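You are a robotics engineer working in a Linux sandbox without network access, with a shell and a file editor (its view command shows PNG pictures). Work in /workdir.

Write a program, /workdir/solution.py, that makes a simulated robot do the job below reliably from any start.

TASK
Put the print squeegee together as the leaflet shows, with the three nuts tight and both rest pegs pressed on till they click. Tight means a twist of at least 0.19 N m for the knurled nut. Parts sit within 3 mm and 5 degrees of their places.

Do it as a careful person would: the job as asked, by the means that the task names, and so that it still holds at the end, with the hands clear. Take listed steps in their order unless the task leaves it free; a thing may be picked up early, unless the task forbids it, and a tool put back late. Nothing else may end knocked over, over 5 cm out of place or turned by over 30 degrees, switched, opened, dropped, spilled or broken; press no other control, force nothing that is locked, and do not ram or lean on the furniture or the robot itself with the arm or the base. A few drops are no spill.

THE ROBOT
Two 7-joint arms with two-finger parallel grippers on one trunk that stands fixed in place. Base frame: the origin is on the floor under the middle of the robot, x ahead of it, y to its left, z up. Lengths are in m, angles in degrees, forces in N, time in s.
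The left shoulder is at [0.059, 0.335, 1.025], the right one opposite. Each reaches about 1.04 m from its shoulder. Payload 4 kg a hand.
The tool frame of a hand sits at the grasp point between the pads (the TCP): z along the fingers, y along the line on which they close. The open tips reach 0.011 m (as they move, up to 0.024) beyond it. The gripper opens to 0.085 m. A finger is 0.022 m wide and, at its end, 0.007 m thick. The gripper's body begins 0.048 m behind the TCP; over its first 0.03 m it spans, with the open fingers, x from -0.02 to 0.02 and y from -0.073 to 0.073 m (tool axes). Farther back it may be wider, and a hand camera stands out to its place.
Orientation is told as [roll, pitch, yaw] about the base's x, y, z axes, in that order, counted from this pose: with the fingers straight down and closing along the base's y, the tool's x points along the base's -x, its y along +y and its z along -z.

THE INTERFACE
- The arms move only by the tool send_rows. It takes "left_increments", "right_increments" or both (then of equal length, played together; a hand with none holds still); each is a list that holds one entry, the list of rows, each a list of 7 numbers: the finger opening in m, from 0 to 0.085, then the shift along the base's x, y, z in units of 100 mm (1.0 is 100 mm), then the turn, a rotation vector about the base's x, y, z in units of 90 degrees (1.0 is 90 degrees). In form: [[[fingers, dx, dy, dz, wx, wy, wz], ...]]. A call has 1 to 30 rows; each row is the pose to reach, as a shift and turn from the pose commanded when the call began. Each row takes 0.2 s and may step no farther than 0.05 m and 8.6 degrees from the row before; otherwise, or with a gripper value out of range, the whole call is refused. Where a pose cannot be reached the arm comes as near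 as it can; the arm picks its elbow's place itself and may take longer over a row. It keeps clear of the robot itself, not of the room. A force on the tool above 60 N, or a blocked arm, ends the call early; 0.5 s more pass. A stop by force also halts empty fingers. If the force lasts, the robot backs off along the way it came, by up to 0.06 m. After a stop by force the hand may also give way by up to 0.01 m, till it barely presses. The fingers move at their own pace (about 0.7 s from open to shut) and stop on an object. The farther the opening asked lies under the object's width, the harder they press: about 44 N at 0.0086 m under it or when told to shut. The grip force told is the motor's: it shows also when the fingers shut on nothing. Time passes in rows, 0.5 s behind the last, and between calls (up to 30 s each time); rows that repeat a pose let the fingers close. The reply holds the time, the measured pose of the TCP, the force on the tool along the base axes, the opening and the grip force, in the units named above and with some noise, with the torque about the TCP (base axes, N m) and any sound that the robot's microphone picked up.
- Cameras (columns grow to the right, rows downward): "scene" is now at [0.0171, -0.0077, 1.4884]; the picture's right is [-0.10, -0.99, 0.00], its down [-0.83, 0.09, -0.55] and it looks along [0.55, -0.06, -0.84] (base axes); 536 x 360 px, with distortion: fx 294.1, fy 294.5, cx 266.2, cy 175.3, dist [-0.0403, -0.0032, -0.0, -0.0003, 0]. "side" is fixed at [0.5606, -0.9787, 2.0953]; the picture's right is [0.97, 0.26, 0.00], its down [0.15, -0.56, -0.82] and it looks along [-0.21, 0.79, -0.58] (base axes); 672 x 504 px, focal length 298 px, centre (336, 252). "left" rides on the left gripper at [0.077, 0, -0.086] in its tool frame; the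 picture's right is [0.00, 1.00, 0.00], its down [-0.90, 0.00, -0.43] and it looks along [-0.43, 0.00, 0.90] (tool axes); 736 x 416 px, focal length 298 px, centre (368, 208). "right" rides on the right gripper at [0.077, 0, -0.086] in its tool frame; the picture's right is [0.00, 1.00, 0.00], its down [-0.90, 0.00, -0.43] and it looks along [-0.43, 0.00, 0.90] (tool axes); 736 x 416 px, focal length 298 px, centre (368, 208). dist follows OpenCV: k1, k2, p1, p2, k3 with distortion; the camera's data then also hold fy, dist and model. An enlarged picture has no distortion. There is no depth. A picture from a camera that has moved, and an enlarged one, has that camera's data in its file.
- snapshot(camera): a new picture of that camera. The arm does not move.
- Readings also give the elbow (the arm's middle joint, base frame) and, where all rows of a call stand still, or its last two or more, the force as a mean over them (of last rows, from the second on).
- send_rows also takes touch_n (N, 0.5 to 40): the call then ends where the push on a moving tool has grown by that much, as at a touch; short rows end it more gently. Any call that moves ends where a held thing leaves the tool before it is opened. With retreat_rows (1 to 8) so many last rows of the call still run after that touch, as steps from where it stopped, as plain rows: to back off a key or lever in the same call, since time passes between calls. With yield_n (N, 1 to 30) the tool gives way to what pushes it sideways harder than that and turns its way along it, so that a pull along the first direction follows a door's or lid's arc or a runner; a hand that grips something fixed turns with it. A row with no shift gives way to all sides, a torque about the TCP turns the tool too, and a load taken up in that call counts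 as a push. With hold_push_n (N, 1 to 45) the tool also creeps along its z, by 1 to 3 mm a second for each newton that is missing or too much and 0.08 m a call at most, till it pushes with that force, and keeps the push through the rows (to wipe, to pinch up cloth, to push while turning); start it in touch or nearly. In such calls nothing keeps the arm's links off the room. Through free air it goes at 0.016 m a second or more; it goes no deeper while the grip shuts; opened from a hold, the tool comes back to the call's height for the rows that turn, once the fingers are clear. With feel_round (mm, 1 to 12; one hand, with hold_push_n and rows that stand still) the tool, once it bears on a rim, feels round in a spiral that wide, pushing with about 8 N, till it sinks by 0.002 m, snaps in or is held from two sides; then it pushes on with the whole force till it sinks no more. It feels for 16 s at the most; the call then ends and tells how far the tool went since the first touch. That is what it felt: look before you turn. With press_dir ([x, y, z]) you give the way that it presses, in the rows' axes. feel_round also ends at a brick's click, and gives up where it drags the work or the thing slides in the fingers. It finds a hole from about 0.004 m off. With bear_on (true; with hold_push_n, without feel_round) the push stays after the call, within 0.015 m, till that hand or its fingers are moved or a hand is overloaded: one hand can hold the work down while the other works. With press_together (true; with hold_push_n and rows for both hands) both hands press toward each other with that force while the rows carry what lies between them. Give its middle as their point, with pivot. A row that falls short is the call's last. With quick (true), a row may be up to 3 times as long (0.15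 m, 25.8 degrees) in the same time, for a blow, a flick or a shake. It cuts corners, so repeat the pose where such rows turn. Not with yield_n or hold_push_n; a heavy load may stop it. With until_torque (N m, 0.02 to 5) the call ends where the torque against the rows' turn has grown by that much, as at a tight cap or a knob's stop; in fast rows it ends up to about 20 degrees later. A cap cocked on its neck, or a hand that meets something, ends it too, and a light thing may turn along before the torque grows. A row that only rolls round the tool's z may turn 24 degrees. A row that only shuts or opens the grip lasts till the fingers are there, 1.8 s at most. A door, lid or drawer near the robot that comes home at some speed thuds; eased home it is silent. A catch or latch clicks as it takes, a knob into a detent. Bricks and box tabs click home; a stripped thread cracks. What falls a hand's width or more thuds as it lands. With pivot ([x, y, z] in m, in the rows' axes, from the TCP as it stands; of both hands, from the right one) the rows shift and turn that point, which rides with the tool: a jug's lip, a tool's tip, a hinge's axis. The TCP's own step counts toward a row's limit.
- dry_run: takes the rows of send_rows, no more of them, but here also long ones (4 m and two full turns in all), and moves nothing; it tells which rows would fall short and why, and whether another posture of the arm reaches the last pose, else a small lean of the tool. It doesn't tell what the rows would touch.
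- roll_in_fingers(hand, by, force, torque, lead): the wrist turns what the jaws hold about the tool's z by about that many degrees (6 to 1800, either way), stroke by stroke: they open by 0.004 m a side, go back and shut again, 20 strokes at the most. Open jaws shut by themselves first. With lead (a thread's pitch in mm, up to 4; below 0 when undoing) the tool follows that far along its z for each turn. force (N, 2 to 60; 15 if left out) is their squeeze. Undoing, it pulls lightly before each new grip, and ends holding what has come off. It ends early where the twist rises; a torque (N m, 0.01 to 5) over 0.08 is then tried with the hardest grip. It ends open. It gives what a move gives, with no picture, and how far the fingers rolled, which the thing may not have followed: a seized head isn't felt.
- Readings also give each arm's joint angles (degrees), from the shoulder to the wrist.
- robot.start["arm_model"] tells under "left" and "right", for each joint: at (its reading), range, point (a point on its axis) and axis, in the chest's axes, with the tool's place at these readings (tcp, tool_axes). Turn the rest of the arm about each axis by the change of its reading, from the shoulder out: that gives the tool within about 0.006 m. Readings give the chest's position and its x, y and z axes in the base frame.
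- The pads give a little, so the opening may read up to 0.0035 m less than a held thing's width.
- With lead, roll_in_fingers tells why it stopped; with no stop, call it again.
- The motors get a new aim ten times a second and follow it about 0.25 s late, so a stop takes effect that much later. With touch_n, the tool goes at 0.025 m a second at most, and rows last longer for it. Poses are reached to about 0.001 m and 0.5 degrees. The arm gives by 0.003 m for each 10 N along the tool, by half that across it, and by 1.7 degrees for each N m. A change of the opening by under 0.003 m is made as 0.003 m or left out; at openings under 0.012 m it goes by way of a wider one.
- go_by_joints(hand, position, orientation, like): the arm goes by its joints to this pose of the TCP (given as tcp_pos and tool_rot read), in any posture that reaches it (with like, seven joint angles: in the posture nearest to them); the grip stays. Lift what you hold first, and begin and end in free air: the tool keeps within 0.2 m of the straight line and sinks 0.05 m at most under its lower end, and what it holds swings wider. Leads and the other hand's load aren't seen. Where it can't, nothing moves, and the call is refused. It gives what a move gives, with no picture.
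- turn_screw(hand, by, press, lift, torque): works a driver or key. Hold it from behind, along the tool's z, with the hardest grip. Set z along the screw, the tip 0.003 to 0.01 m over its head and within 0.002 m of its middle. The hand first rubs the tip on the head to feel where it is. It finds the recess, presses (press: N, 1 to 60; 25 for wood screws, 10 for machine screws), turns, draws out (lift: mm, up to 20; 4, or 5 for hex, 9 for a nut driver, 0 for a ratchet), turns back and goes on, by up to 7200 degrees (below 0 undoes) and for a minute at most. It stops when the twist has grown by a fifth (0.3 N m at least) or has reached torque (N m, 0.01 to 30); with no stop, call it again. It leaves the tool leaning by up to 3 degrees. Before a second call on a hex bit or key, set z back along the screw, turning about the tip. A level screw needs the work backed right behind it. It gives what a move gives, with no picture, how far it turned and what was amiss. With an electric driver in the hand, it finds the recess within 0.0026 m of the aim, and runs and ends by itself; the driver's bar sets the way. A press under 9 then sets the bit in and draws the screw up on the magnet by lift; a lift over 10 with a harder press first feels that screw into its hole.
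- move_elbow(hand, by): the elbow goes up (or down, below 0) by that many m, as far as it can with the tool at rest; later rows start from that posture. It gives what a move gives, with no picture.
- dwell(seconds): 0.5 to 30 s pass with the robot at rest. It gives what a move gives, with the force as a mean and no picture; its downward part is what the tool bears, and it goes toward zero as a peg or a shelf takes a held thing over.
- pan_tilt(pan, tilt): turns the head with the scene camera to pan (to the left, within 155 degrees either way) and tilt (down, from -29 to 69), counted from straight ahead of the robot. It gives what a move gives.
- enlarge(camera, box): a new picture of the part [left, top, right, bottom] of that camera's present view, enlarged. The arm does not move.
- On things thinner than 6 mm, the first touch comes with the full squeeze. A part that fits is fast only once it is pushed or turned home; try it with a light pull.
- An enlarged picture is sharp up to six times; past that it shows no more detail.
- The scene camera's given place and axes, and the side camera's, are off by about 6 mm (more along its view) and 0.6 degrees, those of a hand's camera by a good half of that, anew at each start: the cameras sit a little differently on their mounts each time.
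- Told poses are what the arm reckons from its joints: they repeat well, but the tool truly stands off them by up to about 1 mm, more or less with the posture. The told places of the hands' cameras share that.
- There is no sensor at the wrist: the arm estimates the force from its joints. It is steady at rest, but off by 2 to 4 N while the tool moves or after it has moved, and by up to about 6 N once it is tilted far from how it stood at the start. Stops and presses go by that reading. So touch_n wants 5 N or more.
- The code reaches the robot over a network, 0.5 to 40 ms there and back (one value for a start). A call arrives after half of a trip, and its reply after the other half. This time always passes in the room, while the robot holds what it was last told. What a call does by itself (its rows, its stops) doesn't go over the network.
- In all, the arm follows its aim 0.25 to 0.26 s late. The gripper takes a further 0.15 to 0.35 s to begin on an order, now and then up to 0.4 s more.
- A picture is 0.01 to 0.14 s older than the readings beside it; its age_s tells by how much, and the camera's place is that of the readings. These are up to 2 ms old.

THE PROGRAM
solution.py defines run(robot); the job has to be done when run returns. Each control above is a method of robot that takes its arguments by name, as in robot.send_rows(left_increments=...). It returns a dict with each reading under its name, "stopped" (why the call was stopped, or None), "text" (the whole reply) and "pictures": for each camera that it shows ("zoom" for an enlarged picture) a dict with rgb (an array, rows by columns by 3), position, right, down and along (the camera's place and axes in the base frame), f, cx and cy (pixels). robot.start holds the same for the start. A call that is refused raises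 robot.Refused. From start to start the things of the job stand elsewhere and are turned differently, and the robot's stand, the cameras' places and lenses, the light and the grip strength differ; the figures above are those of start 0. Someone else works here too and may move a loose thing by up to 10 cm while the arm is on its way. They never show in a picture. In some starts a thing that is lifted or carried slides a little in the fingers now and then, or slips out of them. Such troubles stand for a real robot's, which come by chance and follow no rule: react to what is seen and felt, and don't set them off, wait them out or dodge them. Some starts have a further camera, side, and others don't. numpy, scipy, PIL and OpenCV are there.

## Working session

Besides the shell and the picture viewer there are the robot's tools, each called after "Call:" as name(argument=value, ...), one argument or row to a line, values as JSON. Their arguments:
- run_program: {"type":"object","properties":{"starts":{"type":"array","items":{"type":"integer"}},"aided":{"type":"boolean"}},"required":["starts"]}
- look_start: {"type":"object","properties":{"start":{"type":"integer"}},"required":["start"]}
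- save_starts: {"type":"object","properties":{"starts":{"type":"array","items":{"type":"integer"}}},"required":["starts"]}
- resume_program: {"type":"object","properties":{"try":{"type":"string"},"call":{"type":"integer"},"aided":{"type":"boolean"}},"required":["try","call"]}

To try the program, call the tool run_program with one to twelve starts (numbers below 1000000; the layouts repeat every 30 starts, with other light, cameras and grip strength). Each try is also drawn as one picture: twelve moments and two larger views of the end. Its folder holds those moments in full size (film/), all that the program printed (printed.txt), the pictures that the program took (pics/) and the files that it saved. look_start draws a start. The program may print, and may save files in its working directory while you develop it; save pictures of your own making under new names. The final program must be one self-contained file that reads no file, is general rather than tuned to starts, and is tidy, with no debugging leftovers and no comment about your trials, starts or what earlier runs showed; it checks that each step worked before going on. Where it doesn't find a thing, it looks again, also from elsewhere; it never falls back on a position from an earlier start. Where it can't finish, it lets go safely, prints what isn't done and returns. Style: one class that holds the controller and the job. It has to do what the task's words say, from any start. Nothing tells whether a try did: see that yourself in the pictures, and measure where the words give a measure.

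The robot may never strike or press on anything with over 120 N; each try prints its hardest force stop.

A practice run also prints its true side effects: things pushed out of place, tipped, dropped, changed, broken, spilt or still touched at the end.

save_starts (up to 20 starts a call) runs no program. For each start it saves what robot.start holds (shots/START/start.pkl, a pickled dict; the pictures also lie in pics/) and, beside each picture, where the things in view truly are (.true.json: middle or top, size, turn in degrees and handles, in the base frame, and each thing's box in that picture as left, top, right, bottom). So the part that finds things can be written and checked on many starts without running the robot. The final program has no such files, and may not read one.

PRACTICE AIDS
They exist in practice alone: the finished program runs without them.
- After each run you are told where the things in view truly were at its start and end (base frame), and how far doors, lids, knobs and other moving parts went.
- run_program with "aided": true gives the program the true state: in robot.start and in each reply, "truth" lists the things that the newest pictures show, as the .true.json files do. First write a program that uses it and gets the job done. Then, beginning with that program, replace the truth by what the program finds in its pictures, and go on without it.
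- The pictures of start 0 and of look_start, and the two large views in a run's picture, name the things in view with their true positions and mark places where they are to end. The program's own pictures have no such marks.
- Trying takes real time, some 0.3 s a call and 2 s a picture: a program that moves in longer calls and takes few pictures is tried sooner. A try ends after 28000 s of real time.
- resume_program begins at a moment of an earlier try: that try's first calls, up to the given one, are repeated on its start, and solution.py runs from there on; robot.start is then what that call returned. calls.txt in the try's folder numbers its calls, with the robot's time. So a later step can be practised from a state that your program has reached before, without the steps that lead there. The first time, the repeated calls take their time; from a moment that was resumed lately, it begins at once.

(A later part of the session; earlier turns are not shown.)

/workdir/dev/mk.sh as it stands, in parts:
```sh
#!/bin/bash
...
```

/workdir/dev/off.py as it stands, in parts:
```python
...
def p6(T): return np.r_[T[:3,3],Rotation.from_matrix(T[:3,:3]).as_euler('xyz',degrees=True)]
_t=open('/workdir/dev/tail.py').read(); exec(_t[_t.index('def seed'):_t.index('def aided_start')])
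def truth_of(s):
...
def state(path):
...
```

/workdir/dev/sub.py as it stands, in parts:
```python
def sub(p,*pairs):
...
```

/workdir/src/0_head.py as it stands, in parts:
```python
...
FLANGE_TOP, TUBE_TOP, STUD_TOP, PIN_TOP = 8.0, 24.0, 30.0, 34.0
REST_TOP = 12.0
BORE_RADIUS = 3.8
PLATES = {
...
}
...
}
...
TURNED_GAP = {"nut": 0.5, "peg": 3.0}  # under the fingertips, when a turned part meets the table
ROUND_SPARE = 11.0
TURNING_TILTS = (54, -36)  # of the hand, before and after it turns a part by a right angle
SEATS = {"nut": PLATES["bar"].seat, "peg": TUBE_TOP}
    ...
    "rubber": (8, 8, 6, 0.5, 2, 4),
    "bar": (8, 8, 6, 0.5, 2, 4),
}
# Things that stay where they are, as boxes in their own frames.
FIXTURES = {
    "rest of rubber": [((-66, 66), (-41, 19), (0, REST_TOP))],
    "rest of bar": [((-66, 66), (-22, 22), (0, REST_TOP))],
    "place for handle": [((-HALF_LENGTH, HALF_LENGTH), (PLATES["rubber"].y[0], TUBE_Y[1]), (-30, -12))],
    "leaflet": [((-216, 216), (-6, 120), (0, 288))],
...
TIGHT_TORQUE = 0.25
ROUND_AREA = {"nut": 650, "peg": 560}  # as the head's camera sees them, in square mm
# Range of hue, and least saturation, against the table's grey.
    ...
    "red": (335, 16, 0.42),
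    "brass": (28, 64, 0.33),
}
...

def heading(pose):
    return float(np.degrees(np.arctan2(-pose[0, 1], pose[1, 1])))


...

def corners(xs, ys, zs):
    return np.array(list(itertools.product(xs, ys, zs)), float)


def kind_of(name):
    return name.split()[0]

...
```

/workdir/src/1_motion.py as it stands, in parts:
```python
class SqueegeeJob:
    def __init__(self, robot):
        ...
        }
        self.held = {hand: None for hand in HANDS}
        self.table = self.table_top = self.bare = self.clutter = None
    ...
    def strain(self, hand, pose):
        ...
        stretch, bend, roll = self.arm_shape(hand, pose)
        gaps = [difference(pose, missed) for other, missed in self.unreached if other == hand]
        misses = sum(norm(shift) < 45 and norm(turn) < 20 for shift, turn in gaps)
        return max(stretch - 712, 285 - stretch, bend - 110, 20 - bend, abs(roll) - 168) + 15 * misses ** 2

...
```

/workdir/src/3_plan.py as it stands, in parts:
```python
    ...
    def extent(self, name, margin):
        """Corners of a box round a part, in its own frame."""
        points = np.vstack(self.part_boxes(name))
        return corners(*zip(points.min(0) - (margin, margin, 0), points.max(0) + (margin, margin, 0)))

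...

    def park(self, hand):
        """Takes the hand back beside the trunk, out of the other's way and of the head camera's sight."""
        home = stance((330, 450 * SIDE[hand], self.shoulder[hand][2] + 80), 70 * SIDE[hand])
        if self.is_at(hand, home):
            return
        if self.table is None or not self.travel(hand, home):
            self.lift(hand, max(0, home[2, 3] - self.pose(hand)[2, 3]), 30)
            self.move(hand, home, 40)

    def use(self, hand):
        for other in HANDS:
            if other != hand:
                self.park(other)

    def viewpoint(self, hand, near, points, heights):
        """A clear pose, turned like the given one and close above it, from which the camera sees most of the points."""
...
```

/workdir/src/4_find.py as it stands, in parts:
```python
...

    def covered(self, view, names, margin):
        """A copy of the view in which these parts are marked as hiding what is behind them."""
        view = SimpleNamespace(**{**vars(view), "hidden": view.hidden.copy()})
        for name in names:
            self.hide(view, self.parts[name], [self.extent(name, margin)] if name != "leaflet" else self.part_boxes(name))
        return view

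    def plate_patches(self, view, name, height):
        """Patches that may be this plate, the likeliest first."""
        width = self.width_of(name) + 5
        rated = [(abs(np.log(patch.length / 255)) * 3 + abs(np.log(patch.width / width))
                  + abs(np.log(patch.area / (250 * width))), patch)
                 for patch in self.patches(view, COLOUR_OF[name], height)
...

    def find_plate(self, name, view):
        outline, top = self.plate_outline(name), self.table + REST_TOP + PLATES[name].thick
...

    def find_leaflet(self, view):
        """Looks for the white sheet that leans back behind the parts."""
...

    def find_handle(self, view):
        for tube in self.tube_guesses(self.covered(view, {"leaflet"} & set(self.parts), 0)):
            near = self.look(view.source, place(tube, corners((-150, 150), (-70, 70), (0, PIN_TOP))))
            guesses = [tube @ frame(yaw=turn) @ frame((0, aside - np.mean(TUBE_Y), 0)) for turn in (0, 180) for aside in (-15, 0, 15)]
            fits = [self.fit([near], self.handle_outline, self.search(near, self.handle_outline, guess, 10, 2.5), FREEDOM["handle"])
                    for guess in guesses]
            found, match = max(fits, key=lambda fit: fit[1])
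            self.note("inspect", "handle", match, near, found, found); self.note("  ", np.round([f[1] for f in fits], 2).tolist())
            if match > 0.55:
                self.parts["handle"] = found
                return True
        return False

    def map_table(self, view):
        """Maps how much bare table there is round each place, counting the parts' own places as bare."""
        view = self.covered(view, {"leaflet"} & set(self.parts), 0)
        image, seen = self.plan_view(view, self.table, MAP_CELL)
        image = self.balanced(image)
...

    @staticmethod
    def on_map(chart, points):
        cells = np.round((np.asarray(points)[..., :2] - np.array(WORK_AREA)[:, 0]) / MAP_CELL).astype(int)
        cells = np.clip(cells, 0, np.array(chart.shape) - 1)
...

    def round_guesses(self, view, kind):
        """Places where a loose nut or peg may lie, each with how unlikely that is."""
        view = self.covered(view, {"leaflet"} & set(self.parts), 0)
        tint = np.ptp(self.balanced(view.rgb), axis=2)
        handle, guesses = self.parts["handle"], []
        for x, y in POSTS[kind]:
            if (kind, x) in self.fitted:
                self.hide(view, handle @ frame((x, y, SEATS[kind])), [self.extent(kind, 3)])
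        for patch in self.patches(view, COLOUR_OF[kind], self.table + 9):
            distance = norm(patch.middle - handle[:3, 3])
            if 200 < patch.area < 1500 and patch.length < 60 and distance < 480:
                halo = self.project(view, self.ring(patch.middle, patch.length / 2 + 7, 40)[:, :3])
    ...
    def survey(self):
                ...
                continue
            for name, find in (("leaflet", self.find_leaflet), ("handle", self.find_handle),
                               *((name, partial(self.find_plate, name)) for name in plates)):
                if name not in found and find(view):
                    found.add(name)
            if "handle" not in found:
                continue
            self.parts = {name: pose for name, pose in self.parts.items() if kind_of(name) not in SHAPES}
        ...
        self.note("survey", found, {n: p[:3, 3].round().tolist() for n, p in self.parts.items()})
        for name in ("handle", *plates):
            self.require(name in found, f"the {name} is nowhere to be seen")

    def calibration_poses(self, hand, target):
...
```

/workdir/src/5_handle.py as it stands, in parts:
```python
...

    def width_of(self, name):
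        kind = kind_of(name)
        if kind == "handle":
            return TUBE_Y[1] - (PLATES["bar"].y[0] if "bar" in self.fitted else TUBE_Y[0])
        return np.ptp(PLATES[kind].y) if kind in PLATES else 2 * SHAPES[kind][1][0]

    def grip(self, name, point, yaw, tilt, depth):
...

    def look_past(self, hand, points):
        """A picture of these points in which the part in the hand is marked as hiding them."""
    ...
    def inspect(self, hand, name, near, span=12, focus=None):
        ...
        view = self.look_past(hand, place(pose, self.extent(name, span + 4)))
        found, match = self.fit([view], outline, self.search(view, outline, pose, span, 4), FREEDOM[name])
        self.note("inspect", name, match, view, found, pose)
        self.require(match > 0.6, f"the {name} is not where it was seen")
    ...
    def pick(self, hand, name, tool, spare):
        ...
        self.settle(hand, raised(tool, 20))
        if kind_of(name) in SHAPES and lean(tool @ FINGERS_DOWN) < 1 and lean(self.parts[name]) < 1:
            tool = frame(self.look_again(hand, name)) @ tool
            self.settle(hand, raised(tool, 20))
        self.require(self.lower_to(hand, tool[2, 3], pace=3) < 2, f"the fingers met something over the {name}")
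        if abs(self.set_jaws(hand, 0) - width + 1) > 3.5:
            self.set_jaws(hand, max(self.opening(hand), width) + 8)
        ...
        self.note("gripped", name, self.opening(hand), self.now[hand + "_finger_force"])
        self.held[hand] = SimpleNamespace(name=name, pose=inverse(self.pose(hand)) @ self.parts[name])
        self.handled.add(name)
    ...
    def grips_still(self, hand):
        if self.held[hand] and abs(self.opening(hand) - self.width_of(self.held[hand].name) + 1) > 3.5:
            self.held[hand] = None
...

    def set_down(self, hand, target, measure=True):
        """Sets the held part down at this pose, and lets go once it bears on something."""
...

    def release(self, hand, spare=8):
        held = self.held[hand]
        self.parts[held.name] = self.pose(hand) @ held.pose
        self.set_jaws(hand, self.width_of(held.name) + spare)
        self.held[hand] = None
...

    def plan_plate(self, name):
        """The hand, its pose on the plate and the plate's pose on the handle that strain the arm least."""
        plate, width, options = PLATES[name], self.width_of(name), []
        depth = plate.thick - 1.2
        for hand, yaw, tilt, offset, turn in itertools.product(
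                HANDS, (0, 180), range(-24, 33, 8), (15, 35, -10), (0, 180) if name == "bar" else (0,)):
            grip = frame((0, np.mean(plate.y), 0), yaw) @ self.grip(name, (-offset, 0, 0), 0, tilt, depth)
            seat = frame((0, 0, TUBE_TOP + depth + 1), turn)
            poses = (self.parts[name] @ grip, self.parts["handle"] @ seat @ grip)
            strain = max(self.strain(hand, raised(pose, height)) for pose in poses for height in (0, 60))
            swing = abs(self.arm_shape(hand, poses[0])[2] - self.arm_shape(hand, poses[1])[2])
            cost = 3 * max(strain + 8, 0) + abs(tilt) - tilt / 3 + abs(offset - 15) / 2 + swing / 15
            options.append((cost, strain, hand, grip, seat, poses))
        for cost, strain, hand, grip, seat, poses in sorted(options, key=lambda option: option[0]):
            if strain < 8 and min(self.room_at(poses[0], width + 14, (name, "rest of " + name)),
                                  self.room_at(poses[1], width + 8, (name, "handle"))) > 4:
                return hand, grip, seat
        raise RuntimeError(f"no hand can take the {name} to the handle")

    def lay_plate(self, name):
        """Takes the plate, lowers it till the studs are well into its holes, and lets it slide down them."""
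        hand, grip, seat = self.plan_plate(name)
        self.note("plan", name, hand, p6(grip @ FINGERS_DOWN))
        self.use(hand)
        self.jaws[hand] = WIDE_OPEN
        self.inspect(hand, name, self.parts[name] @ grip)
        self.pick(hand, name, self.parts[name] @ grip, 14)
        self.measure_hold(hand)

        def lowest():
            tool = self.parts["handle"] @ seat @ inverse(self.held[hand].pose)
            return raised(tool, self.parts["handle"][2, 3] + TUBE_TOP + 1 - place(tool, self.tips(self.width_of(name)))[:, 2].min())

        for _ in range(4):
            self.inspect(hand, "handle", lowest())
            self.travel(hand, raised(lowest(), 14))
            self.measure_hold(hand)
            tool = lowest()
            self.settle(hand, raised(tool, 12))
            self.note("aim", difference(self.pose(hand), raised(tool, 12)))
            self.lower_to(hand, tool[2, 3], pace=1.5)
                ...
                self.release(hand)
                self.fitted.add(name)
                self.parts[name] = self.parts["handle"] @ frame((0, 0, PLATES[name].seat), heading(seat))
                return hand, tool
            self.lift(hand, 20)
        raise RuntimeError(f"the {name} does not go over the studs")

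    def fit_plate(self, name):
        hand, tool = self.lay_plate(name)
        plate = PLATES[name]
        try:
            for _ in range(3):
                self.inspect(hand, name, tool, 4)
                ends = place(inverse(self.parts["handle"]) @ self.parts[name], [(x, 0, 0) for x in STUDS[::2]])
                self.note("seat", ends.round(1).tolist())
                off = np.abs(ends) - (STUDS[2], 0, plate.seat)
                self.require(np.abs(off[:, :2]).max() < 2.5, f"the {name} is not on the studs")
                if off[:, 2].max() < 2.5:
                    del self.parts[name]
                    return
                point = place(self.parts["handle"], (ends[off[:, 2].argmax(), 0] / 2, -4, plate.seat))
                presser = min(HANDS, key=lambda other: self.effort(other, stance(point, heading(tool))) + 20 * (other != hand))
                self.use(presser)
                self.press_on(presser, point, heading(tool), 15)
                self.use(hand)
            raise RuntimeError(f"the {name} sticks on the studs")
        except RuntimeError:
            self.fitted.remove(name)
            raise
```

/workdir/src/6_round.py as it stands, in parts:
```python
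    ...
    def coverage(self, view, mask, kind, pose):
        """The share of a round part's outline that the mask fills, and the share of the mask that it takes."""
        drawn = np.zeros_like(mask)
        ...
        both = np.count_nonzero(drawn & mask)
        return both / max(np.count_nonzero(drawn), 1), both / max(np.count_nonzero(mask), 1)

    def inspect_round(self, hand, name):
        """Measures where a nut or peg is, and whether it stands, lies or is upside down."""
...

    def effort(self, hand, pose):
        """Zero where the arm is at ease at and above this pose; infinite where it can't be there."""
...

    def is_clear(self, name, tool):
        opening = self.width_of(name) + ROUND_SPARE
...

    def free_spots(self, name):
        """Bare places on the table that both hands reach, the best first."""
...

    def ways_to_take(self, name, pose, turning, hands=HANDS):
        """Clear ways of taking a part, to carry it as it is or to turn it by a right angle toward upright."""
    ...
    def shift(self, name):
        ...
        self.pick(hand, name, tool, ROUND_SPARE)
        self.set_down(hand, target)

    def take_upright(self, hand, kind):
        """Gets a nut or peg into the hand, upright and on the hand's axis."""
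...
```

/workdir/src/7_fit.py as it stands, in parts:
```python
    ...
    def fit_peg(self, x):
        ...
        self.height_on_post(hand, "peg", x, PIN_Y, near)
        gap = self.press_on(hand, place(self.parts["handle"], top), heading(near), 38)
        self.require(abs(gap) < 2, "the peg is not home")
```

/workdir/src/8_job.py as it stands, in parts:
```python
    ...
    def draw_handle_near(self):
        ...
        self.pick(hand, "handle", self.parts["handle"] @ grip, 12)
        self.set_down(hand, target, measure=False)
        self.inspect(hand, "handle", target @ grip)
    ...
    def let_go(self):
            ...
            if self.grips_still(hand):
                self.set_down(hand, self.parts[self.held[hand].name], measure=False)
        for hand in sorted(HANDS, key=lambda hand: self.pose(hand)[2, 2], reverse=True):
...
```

```bash
cd /workdir && cp -r src src_ctx3 && cat > /tmp/ed.py <<'EOF'
import sys; sys.path.insert(0,'/workdir/dev')
from sub import *
sub('0_head.py',
'''ROUND_SPARE = 11.0
''','''ROUND_SPARE, TIGHT_SPARE = 11.0, 6.0  # how much wider than a nut or peg the jaws open
''',
'''    "bar": (8, 8, 6, 0.5, 2, 4),
}''','''    "bar": (8, 8, 6, 0.5, 2, 4),
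    "dropped": (10, 10, 12, 12, 6, 4),
}''',
'''    "rest of rubber": [((-66, 66), (-41, 19), (0, REST_TOP))],
    "rest of bar": [((-66, 66), (-22, 22), (0, REST_TOP))],
''','''    "rest of rubber": [(x, (-41, 19), (0, REST_TOP)) for x in CROSS_PIECES] + [((-54, 54), (-19, -3), (0, 2))],
    "rest of bar": [(x, (-22, 22), (0, REST_TOP)) for x in CROSS_PIECES] + [((-54, 54), (-8, 8), (0, 2))],
''',
'''REST_TOP = 12.0
''','''REST_TOP, CROSS_PIECES = 12.0, ((-66, -54), (54, 66))
''',
'{"nut": 650, "peg": 560}','{"nut": 490, "peg": 560}',
'"brass": (28, 64, 0.33)','"brass": (28, 64, 0.48)',
'''def corners(''','''def steady(pose):
    """Whether a round part at this pose stands on an end or lies on its side."""
    return abs((lean(pose) + 45) % 90 - 45) < 6


def corners(''',
'''def kind_of(''','''def grown(points, margin):
    """Corners of the box round these points, made wider and longer by a margin."""
    return corners(*zip(points.min(0) - (margin, margin, 0), points.max(0) + (margin, margin, 0)))


def kind_of(''')
sub('1_motion.py',
'''        gaps = [difference(pose, missed)''','''        height = (pose[2, 3] - WRIST_BEHIND_TCP * pose[2, 2] - self.shoulder[hand][2]) / stretch
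        spread = min((UPPER_ARM ** 2 + stretch ** 2 - FOREARM ** 2) / (2 * UPPER_ARM * stretch), 1)
        steepness = np.degrees(np.arcsin(height) + np.arccos(spread))
        gaps = [difference(pose, missed)''',
'''        return max(stretch - 712, 285 - stretch, bend - 110, 20 - bend, abs(roll) - 168) + 15 * misses ** 2''',
'''        limits = (stretch - 712, 285 - stretch, bend - 110, 20 - bend, abs(roll) - 168, steepness - 82)
        return max(limits) + 15 * misses ** 2''')
between('3_plan.py','''        points = np.vstack(self.part_boxes(name))
        return corners(*zip''','''
    @staticmethod
    def as_obstacles''','''        return grown(np.vstack(self.part_boxes(name)), margin)
''')
between('3_plan.py','    def park(','    def use(','''    def park(self, hand):
        """Takes the hand back beside the trunk, out of the other's way and of the head camera's sight."""
        home = stance((410, 500 * SIDE[hand], self.shoulder[hand][2] - 55), 70 * SIDE[hand])
        if self.is_at(hand, home):
            return
        if self.table is None or not self.travel(hand, home):
            self.lift(hand, max(0, home[2, 3] - self.pose(hand)[2, 3]), 30)
            self.move(hand, home, 40)
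        swivel, pitch = self.now[hand + "_joint angles"][:2]
        if abs(swivel) > 100 or pitch < 5:
            self.note("UNFLIP", self.now[hand + "_joint angles"])
            self.ask("go_by_joints", hand=hand, position=self.now[hand + "_tcp_pos"],
                     orientation=self.now[hand + "_tool_rot"], like=self.posture[hand])

''')
sub('1_motion.py' if 'self.held = {hand' in open('/workdir/src/1_motion.py').read() else '0_head.py',
'''        self.held = {hand: None''','''        self.posture = {hand: list(robot.start[hand + "_joint angles"]) for hand in HANDS}
        self.held = {hand: None''')

# ---- finding
between('4_find.py','    def covered(','    def plate_patches','''    def covered(self, view, names, margin):
        """A copy of the view in which these parts, where known, are marked as hiding what is behind them."""
        view = SimpleNamespace(**{**vars(view), "hidden": view.hidden.copy()})
        for name in set(names) & set(self.parts):
            self.hide(view, self.parts[name], [self.extent(name, margin)])
        return view

''')
between('4_find.py','    def find_plate(','    def find_leaflet','''    def plate_guesses(self, name, view, patch, levels, rolls):
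        """Poses of a plate that would show as this patch, with each of its ends lying at one of these levels."""
        plate = PLATES[name]
        ends = self.project(view, place(frame(patch.middle, patch.yaw), corners((-0.5, 0.5), [0], [0]) * patch.length))
        pairs = [[self.on_level(view, end, self.table + level + plate.thick) for end, level in zip(ends, pair)]
                 for pair in itertools.product(levels, repeat=2)]
        pairs.sort(key=lambda pair: abs(norm(pair[1] - pair[0]) - 254))
        for (first, last), turn, roll in itertools.product(pairs[:5], (0, 180), rolls):
            x, y, z = last - first
            pose = frame((first + last) / 2, np.degrees(np.arctan2(y, x)), -np.degrees(np.arctan2(z, np.hypot(x, y))))
            yield pose @ nudge((0, 0, 0, roll, 0, 0)) @ frame(yaw=turn) @ frame((0, -np.mean(plate.y), 0))

    def find_plate(self, name, view):
        """Looks for a plate that lies level, as on its rest, and failing that for one that lies anyhow."""
        outline, top = self.plate_outline(name), self.table + REST_TOP + PLATES[name].thick
        for patch in self.plate_patches(view, name, top):
            near = self.look(view.source, place(frame(patch.middle, patch.yaw), corners((-150, 150), (-50, 50), [0])))
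            fits = [self.fit([near], outline, self.search(near, outline, guess, 8, 2), (8, 8, 10, 0.1, 0.1, 3))
                    for guess in self.plate_guesses(name, view, patch, [REST_TOP], [0])]
            found, match = max(fits, key=lambda fit: fit[1])
            if match < 0.8 and self.calibrated:
                fits += [self.fit([near], outline, self.search(near, outline, guess, 8, 1.5, 1.5), FREEDOM["dropped"])
                         for guess in self.plate_guesses(name, view, patch, (0, 12, 24, 36), range(-75, 76, 25))]
                found, match = max(fits, key=lambda fit: fit[1] + 0.05 * (lean(fit[0]) < 1))
            self.note("inspect", name, match, near, found, found)
            if match > 0.45:
                self.parts[name] = found
                if name not in self.handled and lean(found) < 1 and abs(found[2, 3] - top) < 6:
                    self.parts["rest of " + name] = raised(found, self.table - found[2, 3])
                return True
        return False

''')
between('4_find.py','    def find_handle(','    def map_table','''    def find_handle(self, view):
        before = [self.parts["handle"] @ frame((0, np.mean(TUBE_Y), 0))] if "handle" in self.parts else []
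        for tube in before + self.tube_guesses(self.covered(view, ["leaflet"], 0)):
            near = self.look(view.source, place(tube, corners((-150, 150), (-70, 70), (0, PIN_TOP))))
            near, fits = self.covered(near, PLATES, 1), []
            for turn, aside in itertools.product((0, 180), (-15, 0, 15)):
                guess = tube @ frame(yaw=turn) @ frame((0, aside - np.mean(TUBE_Y), 0))
                guess = self.search(near, self.handle_outline, guess, 10, 2.5)
                fits.append(self.fit([near], self.handle_outline, guess, FREEDOM["handle"]))
            found, match = max(fits, key=lambda fit: fit[1] + sum(0.06 * fit[0][:3, 0] @ old[:3, 0] for old in before))
            self.note("inspect", "handle", match, near, found, found); self.note("  ", np.round([f[1] for f in fits], 2).tolist())
            if match > 0.55:
                self.parts["handle"] = found
                return True
        return False

''')
sub('4_find.py','''        view = self.covered(view, {"leaflet"} & set(self.parts), 0)
        image, seen = self.plan_view''','''        view = self.covered(view, ["leaflet"], 0)
        image, seen = self.plan_view''',
'''    def round_guesses(self, view, kind):
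        """Places where a loose nut or peg may lie, each with how unlikely that is."""
        view = self.covered(view, {"leaflet"} & set(self.parts), 0)
        tint = np.ptp(self.balanced(view.rgb), axis=2)
        handle, guesses = self.parts["handle"], []
        for x, y in POSTS[kind]:
            if (kind, x) in self.fitted:
                self.hide(view, handle @ frame((x, y, SEATS[kind])), [self.extent(kind, 3)])
        for patch in self.patches(view, COLOUR_OF[kind], self.table + 9):
            distance = norm(patch.middle - handle[:3, 3])
''','''    def round_patches(self, view, kind, height):
        """Patches in the colour of the nuts or pegs, but for those of fitted ones, of the rests and of the leaflet."""
        view = self.covered(view, ["leaflet"], 0)
        for x, y in POSTS[kind]:
            if (kind, x) in self.fitted:
                body = self.turned(SHAPES[kind]) * (1.2, 1.2, 1.1)
                self.hide(view, self.parts["handle"] @ frame((x, y, SEATS[kind])), [body])
        for rest in self.loose("rest") if kind == "nut" else ():
            self.hide(view, self.parts[rest], [grown(box, 1) for box in self.part_boxes(rest)[:2]])
        return self.patches(view, COLOUR_OF[kind], height)

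    def round_guesses(self, view, kind):
        """Places where a loose nut or peg may lie, each with how unlikely that is."""
        tint, guesses = np.ptp(self.balanced(view.rgb), axis=2), []
        for patch in self.round_patches(view, kind, self.table + 9):
            distance = norm(patch.middle - self.parts["handle"][:3, 3])
''','if 200 < patch.area < 1500','if 150 < patch.area < 1500',
'''            for name, find in (("leaflet", self.find_leaflet), ("handle", self.find_handle),
                               *((name, partial(self.find_plate, name)) for name in plates)):
                if name not in found and find(view):
                    found.add(name)
            if "handle" not in found:
''','''            finders = {"leaflet": self.find_leaflet, **{name: partial(self.find_plate, name) for name in plates},
                       "handle": self.find_handle}
            for name, find in finders.items():
                if name not in found and find(view):
                    found.add(name)
            if "handle" not in self.parts:
''',
'''        for name in ("handle", *plates):
            self.require(name in found, f"the {name} is nowhere to be seen")
''','''        self.require("handle" in self.parts, "the handle is nowhere to be seen")
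        for name in plates:
            self.require(name in found, f"the {name} is nowhere to be seen")
''')

# ---- taking
sub('5_handle.py',
'''    def width_of(self, name):
        kind = kind_of(name)
        if kind == "handle":
            return TUBE_Y[1] - (PLATES["bar"].y[0] if "bar" in self.fitted else TUBE_Y[0])
        return np.ptp(PLATES[kind].y) if kind in PLATES else 2 * SHAPES[kind][1][0]
''','''    def width_of(self, name, hold=FINGERS_DOWN):
        """How wide a part is between the jaws, if it lies in the tool frame at this pose."""
        kind = kind_of(name)
        if kind == "handle":
            return TUBE_Y[1] - (PLATES["bar"].y[0] if "bar" in self.fitted else TUBE_Y[0])
        if kind in PLATES:
            return np.ptp(PLATES[kind].y)
        return SHAPES[kind][-1][1] if abs(hold[1, 2]) > 0.7 else 2 * SHAPES[kind][1][0]
''',
'''        found, match = self.fit([view], outline, self.search(view, outline, pose, span, 4), FREEDOM[name])
''','''        if name not in PLATES:
            view = self.covered(view, set(PLATES) - {held.name for held in self.held.values() if held}, 1)
        freedom = FREEDOM["dropped" if name in PLATES and name in self.handled else name]
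        found, match = self.fit([view], outline, self.search(view, outline, pose, span, 4), freedom)
''',
'''        width = self.width_of(name)
        self.jaws[hand] = width + spare
''','''        width, is_round = self.width_of(name, inverse(tool) @ self.parts[name]), kind_of(name) in SHAPES
        self.jaws[hand] = width + spare
''','if kind_of(name) in SHAPES and lean(tool @','if is_round and lean(tool @',
'''        self.require(self.lower_to(hand, tool[2, 3], pace=3) < 2, f"the fingers met something over the {name}")
''','''        short = self.lower_to(hand, tool[2, 3], pace=3)
        self.require(short < (4.5 if is_round else 2), f"the fingers met something over the {name}")
''',
'SimpleNamespace(name=name, pose=inverse','SimpleNamespace(name=name, width=width, pose=inverse',
'abs(self.opening(hand) - self.width_of(self.held[hand].name) + 1) > 3.5','abs(self.opening(hand) - self.held[hand].width + 1) > 3.5',
'self.set_jaws(hand, self.width_of(held.name) + spare)','self.set_jaws(hand, held.width + spare)')
between('5_handle.py','    def set_down(','    def release(','''    def set_down(self, hand, target):
        """Sets the held part down at this pose, and lets go once it bears on something."""
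        tool = target @ inverse(self.held[hand].pose)
        self.travel(hand, raised(tool, 20))
        self.settle(hand, raised(tool, 12))
        gap = self.lower_to(hand, tool[2, 3] - 9, 6, 1.5) - 9
        self.note("set down", gap)
        self.check_hold(hand)
        self.release(hand)

    def press_on(self, hand, point, yaw, forces):
        """Presses on a point with the shut fingertips. Returns how far above the point they came to rest."""
        tool = stance(point + (0, 0, self.tip_reach(0)), yaw)
        self.jaws[hand] = 0
        self.travel(hand, raised(tool, 22))
        self.settle(hand, raised(tool, 22))
        self.lower_to(hand, tool[2, 3] - 4, 7)
        for force in forces:
            reply = self.send(hand, [((0, 0, 0), (0, 0, 0))] * 8, hold_push_n=force, yield_n=2)
            self.note("pressed", self.pose(hand)[2, 3] - tool[2, 3], self.now[hand + "_ft_force"], reply.get("heard"))
        gap = self.pose(hand)[2, 3] - tool[2, 3]
        self.lift(hand, 35)
        return gap

''')
sub('5_handle.py','self.press_on(presser, point, heading(tool), 15)','self.press_on(presser, point, heading(tool), [15])')
sub('7_fit.py','heading(near), 38)','heading(near), [22, 38])')
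sub('8_job.py','self.set_down(hand, target, measure=False)','self.set_down(hand, target)','self.set_down(hand, self.parts[self.held[hand].name], measure=False)','self.set_down(hand, self.parts[self.held[hand].name])')

# ---- round parts
between('6_round.py','    def inspect_round(','    def effort(','''    def fits_on_table(self, name, view, mask, spot):
        """Fits of a nut or peg that lies, stands or is upside down on the table."""
        kind, outline = kind_of(name), self.outline_of(name)
        lying = [self.on_table(name, frame(yaw=yaw, tilt=90), spot) for yaw in range(0, 360, 15)]
        lying.sort(key=lambda pose: -self.coverage(view, mask, kind, pose))
        fits = [self.fit([view], outline, pose, (1, 8, 8, 20, 1, 0)) for pose in lying[:6]]
        for tilt in (0, 180):
            pose = self.search(view, outline, self.on_table(name, frame(tilt=tilt), spot), 13, 0)
            fits.append(self.fit([view], outline, pose, (8, 8, 1, 0, 0, 0)))
        return fits

    def fits_anyhow(self, name, view, mask):
        """Fits of a nut or peg that lies on other things or leans against them."""
        kind, outline, fits = kind_of(name), self.outline_of(name), []
        pixel = np.argwhere(mask).mean(0)[::-1]
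        for tilt in (0, 25, 60, 90, 120, 155, 180):
            poses = []
            for level, yaw in itertools.product((10, 18, 26, 34, 42), range(0, 360, 20) if tilt % 180 else [0]):
                pose = frame(self.on_level(view, pixel, self.table + level), yaw, tilt)
                poses.append(pose @ frame(-self.middle(name, np.eye(4))))
            poses.sort(key=lambda pose: -self.coverage(view, mask, kind, pose))
            freedom = {0: (8, 8, 8, 0, 0, 0), 90: (8, 8, 8, 20, 1, 0)}.get(tilt % 180, (8, 8, 8, 15, 15, 0))
            fits += [self.fit([view], outline, pose, freedom) for pose in poses[:4]]
        return [fit for fit in fits if place(fit[0], self.turned(SHAPES[kind]))[:, 2].min() > self.table - 3]

    def inspect_round(self, hand, name):
        """Measures where a nut or peg is, and whether it stands, lies, leans or is upside down."""
        kind, middle = kind_of(name), self.middle(name, self.parts[name])
        self.use(hand)
        self.jaws[hand] = WIDE_OPEN
        self.travel(hand, self.close_view(hand, middle))
        view = self.look(hand, middle + corners((-42, 42), (-42, 42), (0,)))
        patches = [patch for patch in self.round_patches(view, kind, middle[2])
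                   if patch.area > 150 and norm(patch.middle - middle) < 45]
        self.decoys.append(middle)
        self.require(patches, f"the {name} is not where it was seen")
        patch = min(patches, key=lambda patch: norm(patch.middle - middle))
        mask = cv2.fillConvexPoly(np.zeros_like(view.hidden), cv2.convexHull(patch.contour), 1)

        def merit(fit):
            pose, match = fit
            return match + self.coverage(view, mask, kind, pose) + 0.12 * (lean(pose) > 135) + 0.08 * steady(pose)

        best = max(self.fits_on_table(name, view, mask, patch.middle), key=merit)
        self.note("   fits", merit(best), lean(best[0]))
        if best[1] < 0.85 or merit(best) < 2.85:
            best = max([best] + self.fits_anyhow(name, view, mask), key=lambda fit: merit(fit) + 0.08 * (fit is best))
            self.note("   ANYHOW", merit(best), lean(best[0]))
        self.note("inspect", name, best[1], view, best[0], self.parts[name])
        self.require(best[1] > 0.55, f"the {name} is hard to make out")
        self.decoys.pop()
        self.parts[name] = best[0]

    def grip_yaws(self, pose):
        """Headings of a hand whose jaws close on a round part's level diameter."""
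        if steady(pose) and abs(pose[2, 2]) > 0.5:
            return np.arange(-180, 180, 15)
        return np.degrees(np.arctan2(pose[1, 2], pose[0, 2])) + np.array([0, 180])

    def turning_grips(self, name, pose):
        """Tilted poses of a hand that can turn a nut or peg by a right angle, each with its tilt after that."""
        body = place(pose, self.turned(SHAPES[kind_of(name)]))
        for tilt, yaw in itertools.product(TURNING_TILTS, self.grip_yaws(pose)):
            tool, after = stance(self.middle(name, pose), yaw, tilt), tilt - 90 * np.sign(tilt)
            tips, later_up = place(tool, self.tips(self.width_of(name))), frame(yaw=yaw, tilt=tilt - after)[:3, 2]
            for up, gap in ((np.eye(3)[2], 1.8), (later_up, TURNED_GAP[kind_of(name)])):
                tool[:3, 3] += up * ((body @ up).min() - (tips @ up).min() + gap)
            if lean(stance((0, 0, 0), 0, after) @ inverse(tool) @ pose) < lean(pose) - 45:
                yield tool, after

    def carrying_grips(self, name, pose, tilts, tight=False):
        """Poses of a hand on a nut or peg, each with its tilt; in a tight place also off its middle or by its ends."""
        kind, point, yaws = kind_of(name), self.middle(name, pose), self.grip_yaws(pose)
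        heights = place(pose, self.turned(SHAPES[kind]))[:, 2]
        standing = len(yaws) > 2
        if standing:
            point[2] = heights.max()
        elif tight and steady(pose):
            yaws = np.r_[yaws, yaws + 90]
        for tilt, yaw in itertools.product(tilts, yaws):
            depth = STANDING_GRIP[kind] + min(abs(tilt) / 15, 1.5) if standing else point[2] - heights.min() - 1.8
            for offset in (0, -4, 4, -8, 8) if tight and abs(tilt) < 20 else (0,):
                yield self.grip(name, place(frame(point, yaw), (offset, 0, 0)), yaw, tilt, depth - 2 * tight), tilt

''')
sub('6_round.py','''        """The share of a round part's outline that the mask fills, and the share of the mask that it takes."""''',
'''        """The share of a round part's outline that the mask fills, plus the share of the mask that it takes."""''',
'both / max(np.count_nonzero(drawn), 1), both /','both / max(np.count_nonzero(drawn), 1) + both /')
between('6_round.py','    def is_clear(','    def free_spots(','''    def is_clear(self, name, pose, tool, spare):
        """Whether the hand has room round a part at this pose, with its jaws that much wider."""
        opening = self.width_of(name, inverse(tool) @ pose) + spare
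        return self.height_of(tool, opening) > -1 and self.room_at(tool, opening, (name,)) > spare / 8

    def upright_grip(self, hand, name):
        """The hand's best pose straight above a part that stands upright, or None."""
        pose, opening = self.parts[name], self.width_of(name) + ROUND_SPARE
        if lean(pose) > 6:
            return None
        options = [(self.effort(hand, tool) + self.crowding(tool) + abs(self.arm_shape(hand, tool)[2]) / 20, tool)
                   for tool, _ in self.carrying_grips(name, pose, (0,))]
        options = [(cost - 3 * min(self.room_at(tool, opening, (name,)), 10), tool)
                   for cost, tool in options if cost < np.inf and self.is_clear(name, pose, tool, ROUND_SPARE)]
        return min(options, key=lambda option: option[0])[1] if options else None

''')
between('6_round.py','    def ways_to_take(','    def take_upright(','''    def ways_to_take(self, name, pose, grips, spare, hands=HANDS):
        """Those grips on a part that a hand can take, the best first, each with how the part then meets the table."""
        ways = []
        for tool, tilt in grips:
            hold = inverse(tool) @ pose
            cost = lean(tool @ FINGERS_DOWN) / 2 + self.crowding(tool) + 2 * abs(self.middle(name, hold)[0])
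            ways += [(cost + self.effort(hand, tool), hand, tool, stance((0, 0, 0), 0, tilt) @ hold) for hand in hands]
        for cost, hand, tool, carried in sorted(ways, key=lambda way: way[0]):
            if cost < np.inf and self.is_clear(name, pose, tool, spare):
                yield hand, tool, carried

    def place_for(self, hand, name, hold, carried):
        """Where the hand, with this hold on a part, can set it down so that it is upright or can be turned."""
        options = []
        for (rank, spot), yaw in itertools.product(enumerate(self.free_spots(name)), range(0, 360, 20)):
            target = self.on_table(name, frame(yaw=yaw) @ carried, spot)
            tool = target @ inverse(hold)
            swing = self.arm_shape(hand, tool)[2] - self.arm_shape(hand, self.parts[name] @ inverse(hold))[2]
            options.append((self.effort(hand, tool) + 6 * rank + abs(swing) / 15, target, tool))
        for cost, target, tool in sorted(options, key=lambda option: option[0]):
            if cost < np.inf and self.is_clear(name, target, tool, ROUND_SPARE):
                turns = self.ways_to_take(name, target, self.turning_grips(name, target), ROUND_SPARE)
                if lean(target) < 20 or not steady(target) or any(turns):
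                    return target
        return None

    def plan_shift(self, name, hands):
        """A hand, its pose on the part, how much wider its jaws open, and the part's new pose; or None."""
        pose, tilts = self.parts[name], (0, -12, 12, -24, 24, -33, 36, 45)
        for grips, spare in ((self.turning_grips(name, pose) if steady(pose) else (), ROUND_SPARE),
                             (self.carrying_grips(name, pose, tilts), ROUND_SPARE),
                             (self.carrying_grips(name, pose, tilts, tight=True), TIGHT_SPARE)):
            for hand, tool, carried in itertools.islice(self.ways_to_take(name, pose, grips, spare, hands), 5):
                target = self.place_for(hand, name, inverse(tool) @ pose, carried)
                if target is not None:
                    return hand, tool, spare, target
        return None

    def shift(self, name):
        """Takes a nut or peg to a free spot, and turns it toward upright on the way if it can."""
        nearest = min(HANDS, key=lambda hand: norm(self.parts[name][:3, 3] - self.shoulder[hand]))
        self.inspect_round(nearest, name)
        plan = self.plan_shift(name, HANDS)
        if plan and plan[0] != nearest:
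            self.inspect_round(plan[0], name)
            plan = self.plan_shift(name, plan[:1]) or plan
        self.require(plan, f"no hand can take the {name} where it lies")
        hand, tool, spare, target = plan
        self.note("shift", name, hand, spare, lean(self.parts[name]), lean(target), target[:3, 3])
        self.pick(hand, name, tool, spare)
        self.set_down(hand, target)

''')
sub('5_handle.py','''    def look_past(''','''    def height_of(self, pose, opening):
        """How far above the table the hand's lowest point is."""
        return place(pose, self.hand_points(opening))[:, 2].min() - self.table

    def look_past(''')
EOF
python3 /tmp/ed.py && dev/mk.sh dev/full.py && cat > dev/t9.py <<'EOF'
# random placements of a loose part near the things: can it be taken?
exec(open('/workdir/dev/off.py').read())
import time, multiprocessing as mp
def one(a):
    run,step,seed=a; rng=np.random.default_rng(seed); j=state(f'runs/{run}/step{step}.pkl'); j.unreached=[]; j.held={h:None for h in HANDS}
    for _ in range(2000):
        name=rng.choice(j.loose('nut','peg')); p=j.parts[name]; m=j.middle(name,p); d=rng.uniform(-100,100,2)
        if norm(d)>100: continue
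        q=j.on_table(name,frame(yaw=rng.uniform(0,360),tilt=90*(name[0]=='p')),m+np.r_[d,0]); body=place(q,j.turned(SHAPES[kind_of(name)]))
        c=j.clearance(body,j.obstacles((name,)))
        if 0.5<c<12 and j.on_map(j.table_top,q[:3,3]): break
    j.parts[name]=q; t=time.time(); plan=j.plan_shift(name,HANDS)
    near=sorted((round(j.clearance(body,j.as_obstacles(j.parts[n],j.part_boxes(n))),1),n) for n in j.parts if n!=name)[:2]
    return run,step,seed,str(name),None if plan is None else plan[2],round(time.time()-t,1),near,str(name) in j.in_the_way(j.parts['handle']),[round(norm((q[:3,3]-j.shoulder[h])[:2])) for h in HANDS]
jobs=[(r,s,k) for r,ss in (('026_start11',(0,)),('026_start12',(0,2)),('026_start14',(0,2)),('026_start18',(0,2)),('026_start4',(0,2)),('026_start3',(0,2))) for s in ss for k in range(10)]
R=mp.Pool(mp.cpu_count()).map(one,jobs)
import collections; print(collections.Counter((r[1],r[4]) for r in R), max(r[5] for r in R))
for r in R:
    if r[4] is None: print(r)
EOF
nproc; OMP_NUM_THREADS=1 timeout 550 python3 dev/t9.py
```

```text
2
Counter({(0, 11.0): 43, (2, 11.0): 38, (0, 6.0): 13, (2, 6.0): 11, (0, None): 4, (2, None): 1}) 3.6
('026_start11', 0, 7, 'peg 1', None, 1.5, [(np.float64(0.8), 'rubber'), (np.float64(24.4), 'rest of rubber')], False, [507, 488])
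('026_start14', 0, 4, 'peg 2', None, 1.4, [(np.float64(0.9), 'rubber'), (np.float64(5.6), 'rest of rubber')], False, [569, 542])
('026_start14', 2, 6, 'nut 3', None, 0.6, [(np.float64(7.8), 'leaflet'), (100.0, 'handle')], False, [912, 871])
('026_start4', 0, 0, 'peg 2', None, 0.2, [(np.float64(2.6), 'bar'), (np.float64(17.9), 'rest of bar')], False, [829, 834])
('026_start4', 0, 7, 'peg 2', None, 0.1, [(np.float64(6.0), 'bar'), (np.float64(12.6), 'rest of bar')], False, [780, 858])
```

```bash
cd /workdir && cat > /tmp/ed.py <<'EOF'
import sys; sys.path.insert(0,'/workdir/dev')
from sub import *
sub('0_head.py','''def heading(pose):
    return float(np.degrees(np.arctan2(-pose[0, 1], pose[1, 1])))
''','''def bearing(vector):
    return float(np.degrees(np.arctan2(vector[1], vector[0])))


def heading(pose):
    return bearing((pose[1, 1], -pose[0, 1]))
''')
sub('4_find.py','''            x, y, z = last - first
            pose = frame((first + last) / 2, np.degrees(np.arctan2(y, x)), -np.degrees(np.arctan2(z, np.hypot(x, y))))
''','''            along = last - first
            pose = frame((first + last) / 2, bearing(along), -bearing((norm(along[:2]), along[2])))
''')
sub('6_round.py','np.degrees(np.arctan2(pose[1, 2], pose[0, 2])) + np.array([0, 180])','bearing(pose[:3, 2]) + np.array([0, 180])')
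between('5_handle.py','    def plan_plate(','        def lowest():','''    def plan_plate(self, name):
        """The hand, its pose on the plate and the plate's pose on the handle that strain the arm least; or None."""
        plate, width, options = PLATES[name], self.width_of(name), []
        for hand, yaw, tilt, offset, depth, turn in itertools.product(
                HANDS, (0, 180), range(-24, 33, 8), (15, 35, -10, -35, 60, -60), (plate.thick - 1.2, 4.2),
                (0, 180) if name == "bar" else (0,)):
            grip = frame((0, np.mean(plate.y), 0), yaw) @ self.grip(name, (-offset, 0, 0), 0, tilt, depth)
            seat = frame((0, 0, TUBE_TOP + depth + 1), turn)
            poses = (self.parts[name] @ grip, self.parts["handle"] @ seat @ grip)
            strain = max(self.strain(hand, raised(pose, height)) for pose in poses for height in (0, 60))
            swing = abs(self.arm_shape(hand, poses[0])[2] - self.arm_shape(hand, poses[1])[2])
            cost = 3 * max(strain + 8, 0) + abs(tilt) - tilt / 3 + abs(offset - 15) / 2 + swing / 15 - 20 * depth
            if strain < 8:
                options.append((cost, hand, grip, seat, poses))
        for _, hand, grip, seat, poses in sorted(options, key=lambda option: option[0]):
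            room = min(self.room_at(poses[0], width + PLATE_SPARE, (name, "rest of " + name)) - 2,
                       self.room_at(poses[0], width + PLATE_SPARE, (name,)), self.height_of(poses[0], width) + 1,
                       self.room_at(poses[1], width + 8, (name, "handle")) - 2)
            if room > 1:
                return hand, grip, seat
        return None

    def look_over(self, name):
        """Measures a plate that has been dropped. Returns the hand that did so and the pose that it looked from."""
        pose = self.parts[name]
        middle = place(pose, (0, np.mean(PLATES[name].y), 0))
        options = [(self.effort(hand, near) + abs(tilt) + 15 * (turn % 180 == 0), hand, near)
                   for hand, turn, tilt in itertools.product(HANDS, range(0, 360, 90), (0, 15, -15, 30))
                   for near in [stance(middle, bearing(pose[:3, 0]) + turn, tilt)]]
        _, hand, near = min(options, key=lambda option: option[0])
        self.use(hand)
        self.jaws[hand] = WIDE_OPEN
        self.inspect(hand, name, raised(near, 40))
        return hand, near

    def lay_plate(self, name, hand, grip, seat):
        """Takes the plate, lowers it till the studs are well into its holes, and lets it slide down them."""
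        self.note("plan", name, hand, p6(grip @ FINGERS_DOWN))
        self.use(hand)
        self.jaws[hand] = WIDE_OPEN
        self.inspect(hand, name, self.parts[name] @ grip)
        self.pick(hand, name, self.parts[name] @ grip, PLATE_SPARE)
        self.measure_hold(hand)

''')
between('5_handle.py','''                self.fitted.add(name)
                self.parts[name] = self.parts["handle"] @ frame((0, 0, PLATES[name].seat)''',None,'''                self.parts[name] = self.parts["handle"] @ frame((0, 0, PLATES[name].seat), heading(seat))
                self.inspect(hand, name, tool, 4)
                return tool
            self.lift(hand, 20)
        raise RuntimeError(f"the {name} does not go over the studs")

    def heights_on_studs(self, name):
        """How far above its seat the plate is at the two outer studs; None if it isn't on them."""
        pose = inverse(self.parts["handle"]) @ self.parts[name]
        holes = place(pose, [(x, 0, 0) for x in STUDS[::2]])[::1 if pose[0, 0] > 0 else -1]
        gaps = holes - [(x, 0, PLATES[name].seat) for x in STUDS[::2]]
        on_them = np.abs(gaps[:, :2]).max() < 2.5 and holes[:, 2].max() < STUD_TOP + PLATES[name].thick - 2
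        return gaps[:, 2] if on_them and (name == "bar" or pose[0, 0] > 0) else None

    def fit_plate(self, name):
        if name in self.handled:
            hand, tool = self.look_over(name)
        if name not in self.handled or self.heights_on_studs(name) is None:
            plan = self.plan_plate(name)
            self.require(plan, f"no hand can take the {name} to the handle")
            hand, tool = plan[0], self.lay_plate(name, *plan)
        for _ in range(3):
            heights = self.heights_on_studs(name)
            self.note("seat", heights)
            self.require(heights is not None, f"the {name} is not on the studs")
            if heights.max() < 2.5:
                self.fitted.add(name)
                del self.parts[name]
                return
            point = place(self.parts["handle"], (STUDS[::2][heights.argmax()] / 2, -4, PLATES[name].seat))
            presser = min(HANDS, key=lambda other: self.effort(other, stance(point, heading(tool))) + 20 * (other != hand))
            self.use(presser)
            self.press_on(presser, point, heading(tool), [15])
            self.use(hand)
            self.jaws[hand] = WIDE_OPEN
            self.inspect(hand, name, tool, 4)
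        raise RuntimeError(f"the {name} sticks on the studs")

''')
sub('0_head.py','''ROUND_SPARE, TIGHT_SPARE = 11.0, 6.0  # how much wider than a nut or peg the jaws open
''','''PLATE_SPARE, ROUND_SPARE, TIGHT_SPARE = 14.0, 11.0, 6.0  # how much wider than a part the jaws open
''')
EOF
python3 /tmp/ed.py; for d in runs/02[2-6]_*; do grep -B40 "left the tool\|slipped\|askew\|has shifted" $d/out.txt | grep "gripped\|left the tool\|slipped\|askew\|has shifted" | awk -v d=$d '{print d, $0}' | cut -c6-200 | sed 's/the right arm was stopped on its way: stopped//; s/; the commanded pose is now the measured one//; s/.fit_part.,//' | uniq; done | cut -c1-170 | head -30
```

```text
022_start3  120.1 gripped rubber 49.9 31.1
022_start3  157.1 gripped bar 28.1 31.1
022_start3  190.7 gripped nut 3 25.0 30.7
022_start3  218.4 gripped nut 3 25.0 30.7
022_start3  229.1 SETBACK the nut 3 sits askew in the fingers [ 'fit_nut', 'start_nut', 'bring_over']
022_start3  268.7 gripped nut 3 25.0 30.7
022_start3  279.1 SETBACK the nut 3 has shifted in the fingers [ 'fit_nut', 'start_nut', 'bring_over', 'measure_hold']
022_start3  917.1 gripped nut 1 24.6 31.0
022_start3  920.3 SETBACK  in row 7 (right hand): the held thing left the tool [ 'fit_nut', 'st
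022_start3  921.6 SETBACK the nut 1 slipped out of the fingers ['again', 'let_go']
022_start3  993.2 gripped nut 1 25.0 31.4
022_start3  998.6 SETBACK the nut 1 has shifted in the fingers [ 'fit_nut', 'start_nut', 'take_upright', 'shift', 'set_down', 'measure_hold']
022_start3 1176.3 gripped nut 1 25.0 30.9
022_start3 1181.8 SETBACK the nut 1 has shifted in the fingers [ 'fit_nut', 'start_nut', 'take_upright', 'shift', 'set_down', 'measure_hold']
022_start6  123.4 gripped peg 2 17.5 39.1
022_start6  130.9 SETBACK  in row 6 (right hand): the held thing left the tool [ 'shift', 'set_
022_start6  132.2 SETBACK the peg 2 slipped out of the fingers ['again', 'let_go']
022_start6  160.6 gripped rubber 49.9 38.7
022_start6  197.5 gripped bar 28.1 38.7
022_start6  229.4 gripped nut 2 25.0 39.0
022_start6  239.2 SETBACK the nut 2 sits askew in the fingers [ 'fit_nut', 'start_nut', 'bring_over']
022_start6  518.4 gripped nut 1 25.0 39.1
022_start6  547.7 gripped nut 1 24.6 38.3
022_start6  780.5 gripped nut 2 24.6 38.7
022_start6  809.6 gripped nut 2 25.0 39.4
022_start6  812.9 SETBACK  in row 7 (right hand): the held thing left the tool [ 'fit_nut', 'st
022_start6  812.9 SETBACK the nut 2 slipped out of the fingers ['again', 'let_go']
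022_start6  837.8 gripped nut 1 25.0 38.2
022_start6  839.1 SETBACK the nut 1 slipped out of the fingers [ 'fit_nut', 'start_nut', 'take_upright', 'pick']
024_start3  959.7 gripped nut 1 24.2 30.6
```

```bash
cd /workdir && cat > dev/chaos.py <<'EOF'
import random
def chaos(job,left,rows=(1,60),p=1.0):
    rng=random.Random(int(job.now['left_tcp_pos'][0]*1e5)+SALT); _send=SqueegeeJob.send; still=[((0,0,0),(0,0,0))]
    def send(self,hand,steps,**o):
        held=self.held[hand]
        if held and left.get(kind_of(held.name),0)>0:
            if not hasattr(held,'fuse'): held.fuse=rng.randint(*rows) if rng.random()<p else 10**6
            if 0<=held.fuse<len(steps) and not o and self.jaws[hand]==0:
                left[kind_of(held.name)]-=1
                if held.fuse>0: _send(self,hand,steps[:held.fuse])
                self.note('DROP',held.name,p6(inverse(self.parts['handle'])@self.pose(hand)@held.pose))
                self.jaws[hand]=min(85,held.width+14); _send(self,hand,still*3); self.jaws[hand]=0; _send(self,hand,still*2); held.fuse=-1
                raise RuntimeError('chaos')
            held.fuse=max(held.fuse-len(steps),0) if held.fuse>=0 else -1
        return _send(self,hand,steps,**o)
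    SqueegeeJob.send=send
def run_steps(job,steps,prepare=True):
    if not prepare or any(job.attempt(job.prepare) for _ in range(3)):
        for step in steps:
            job.note("STEP", step if step in PLATES else list(step))
            if not job.work_at(step, partial(job.fit_part, step)): break
    job.attempt(job.let_go); print(job.done)
_att=SqueegeeJob.attempt
def att(self,action):
    import io,contextlib
    with contextlib.redirect_stdout(io.StringIO()): return _att(self,action)
SqueegeeJob.attempt=att
EOF
cat > dev/e11.py <<'EOF'
SALT=1
def run(robot):
    job=SqueegeeJob(robot); chaos(job,{'rubber':2,'bar':2},(3,45)); run_steps(job,['rubber','bar'])
EOF
dev/mk.sh dev/chaos.py dev/e11.py
```

```text
(no output)
```

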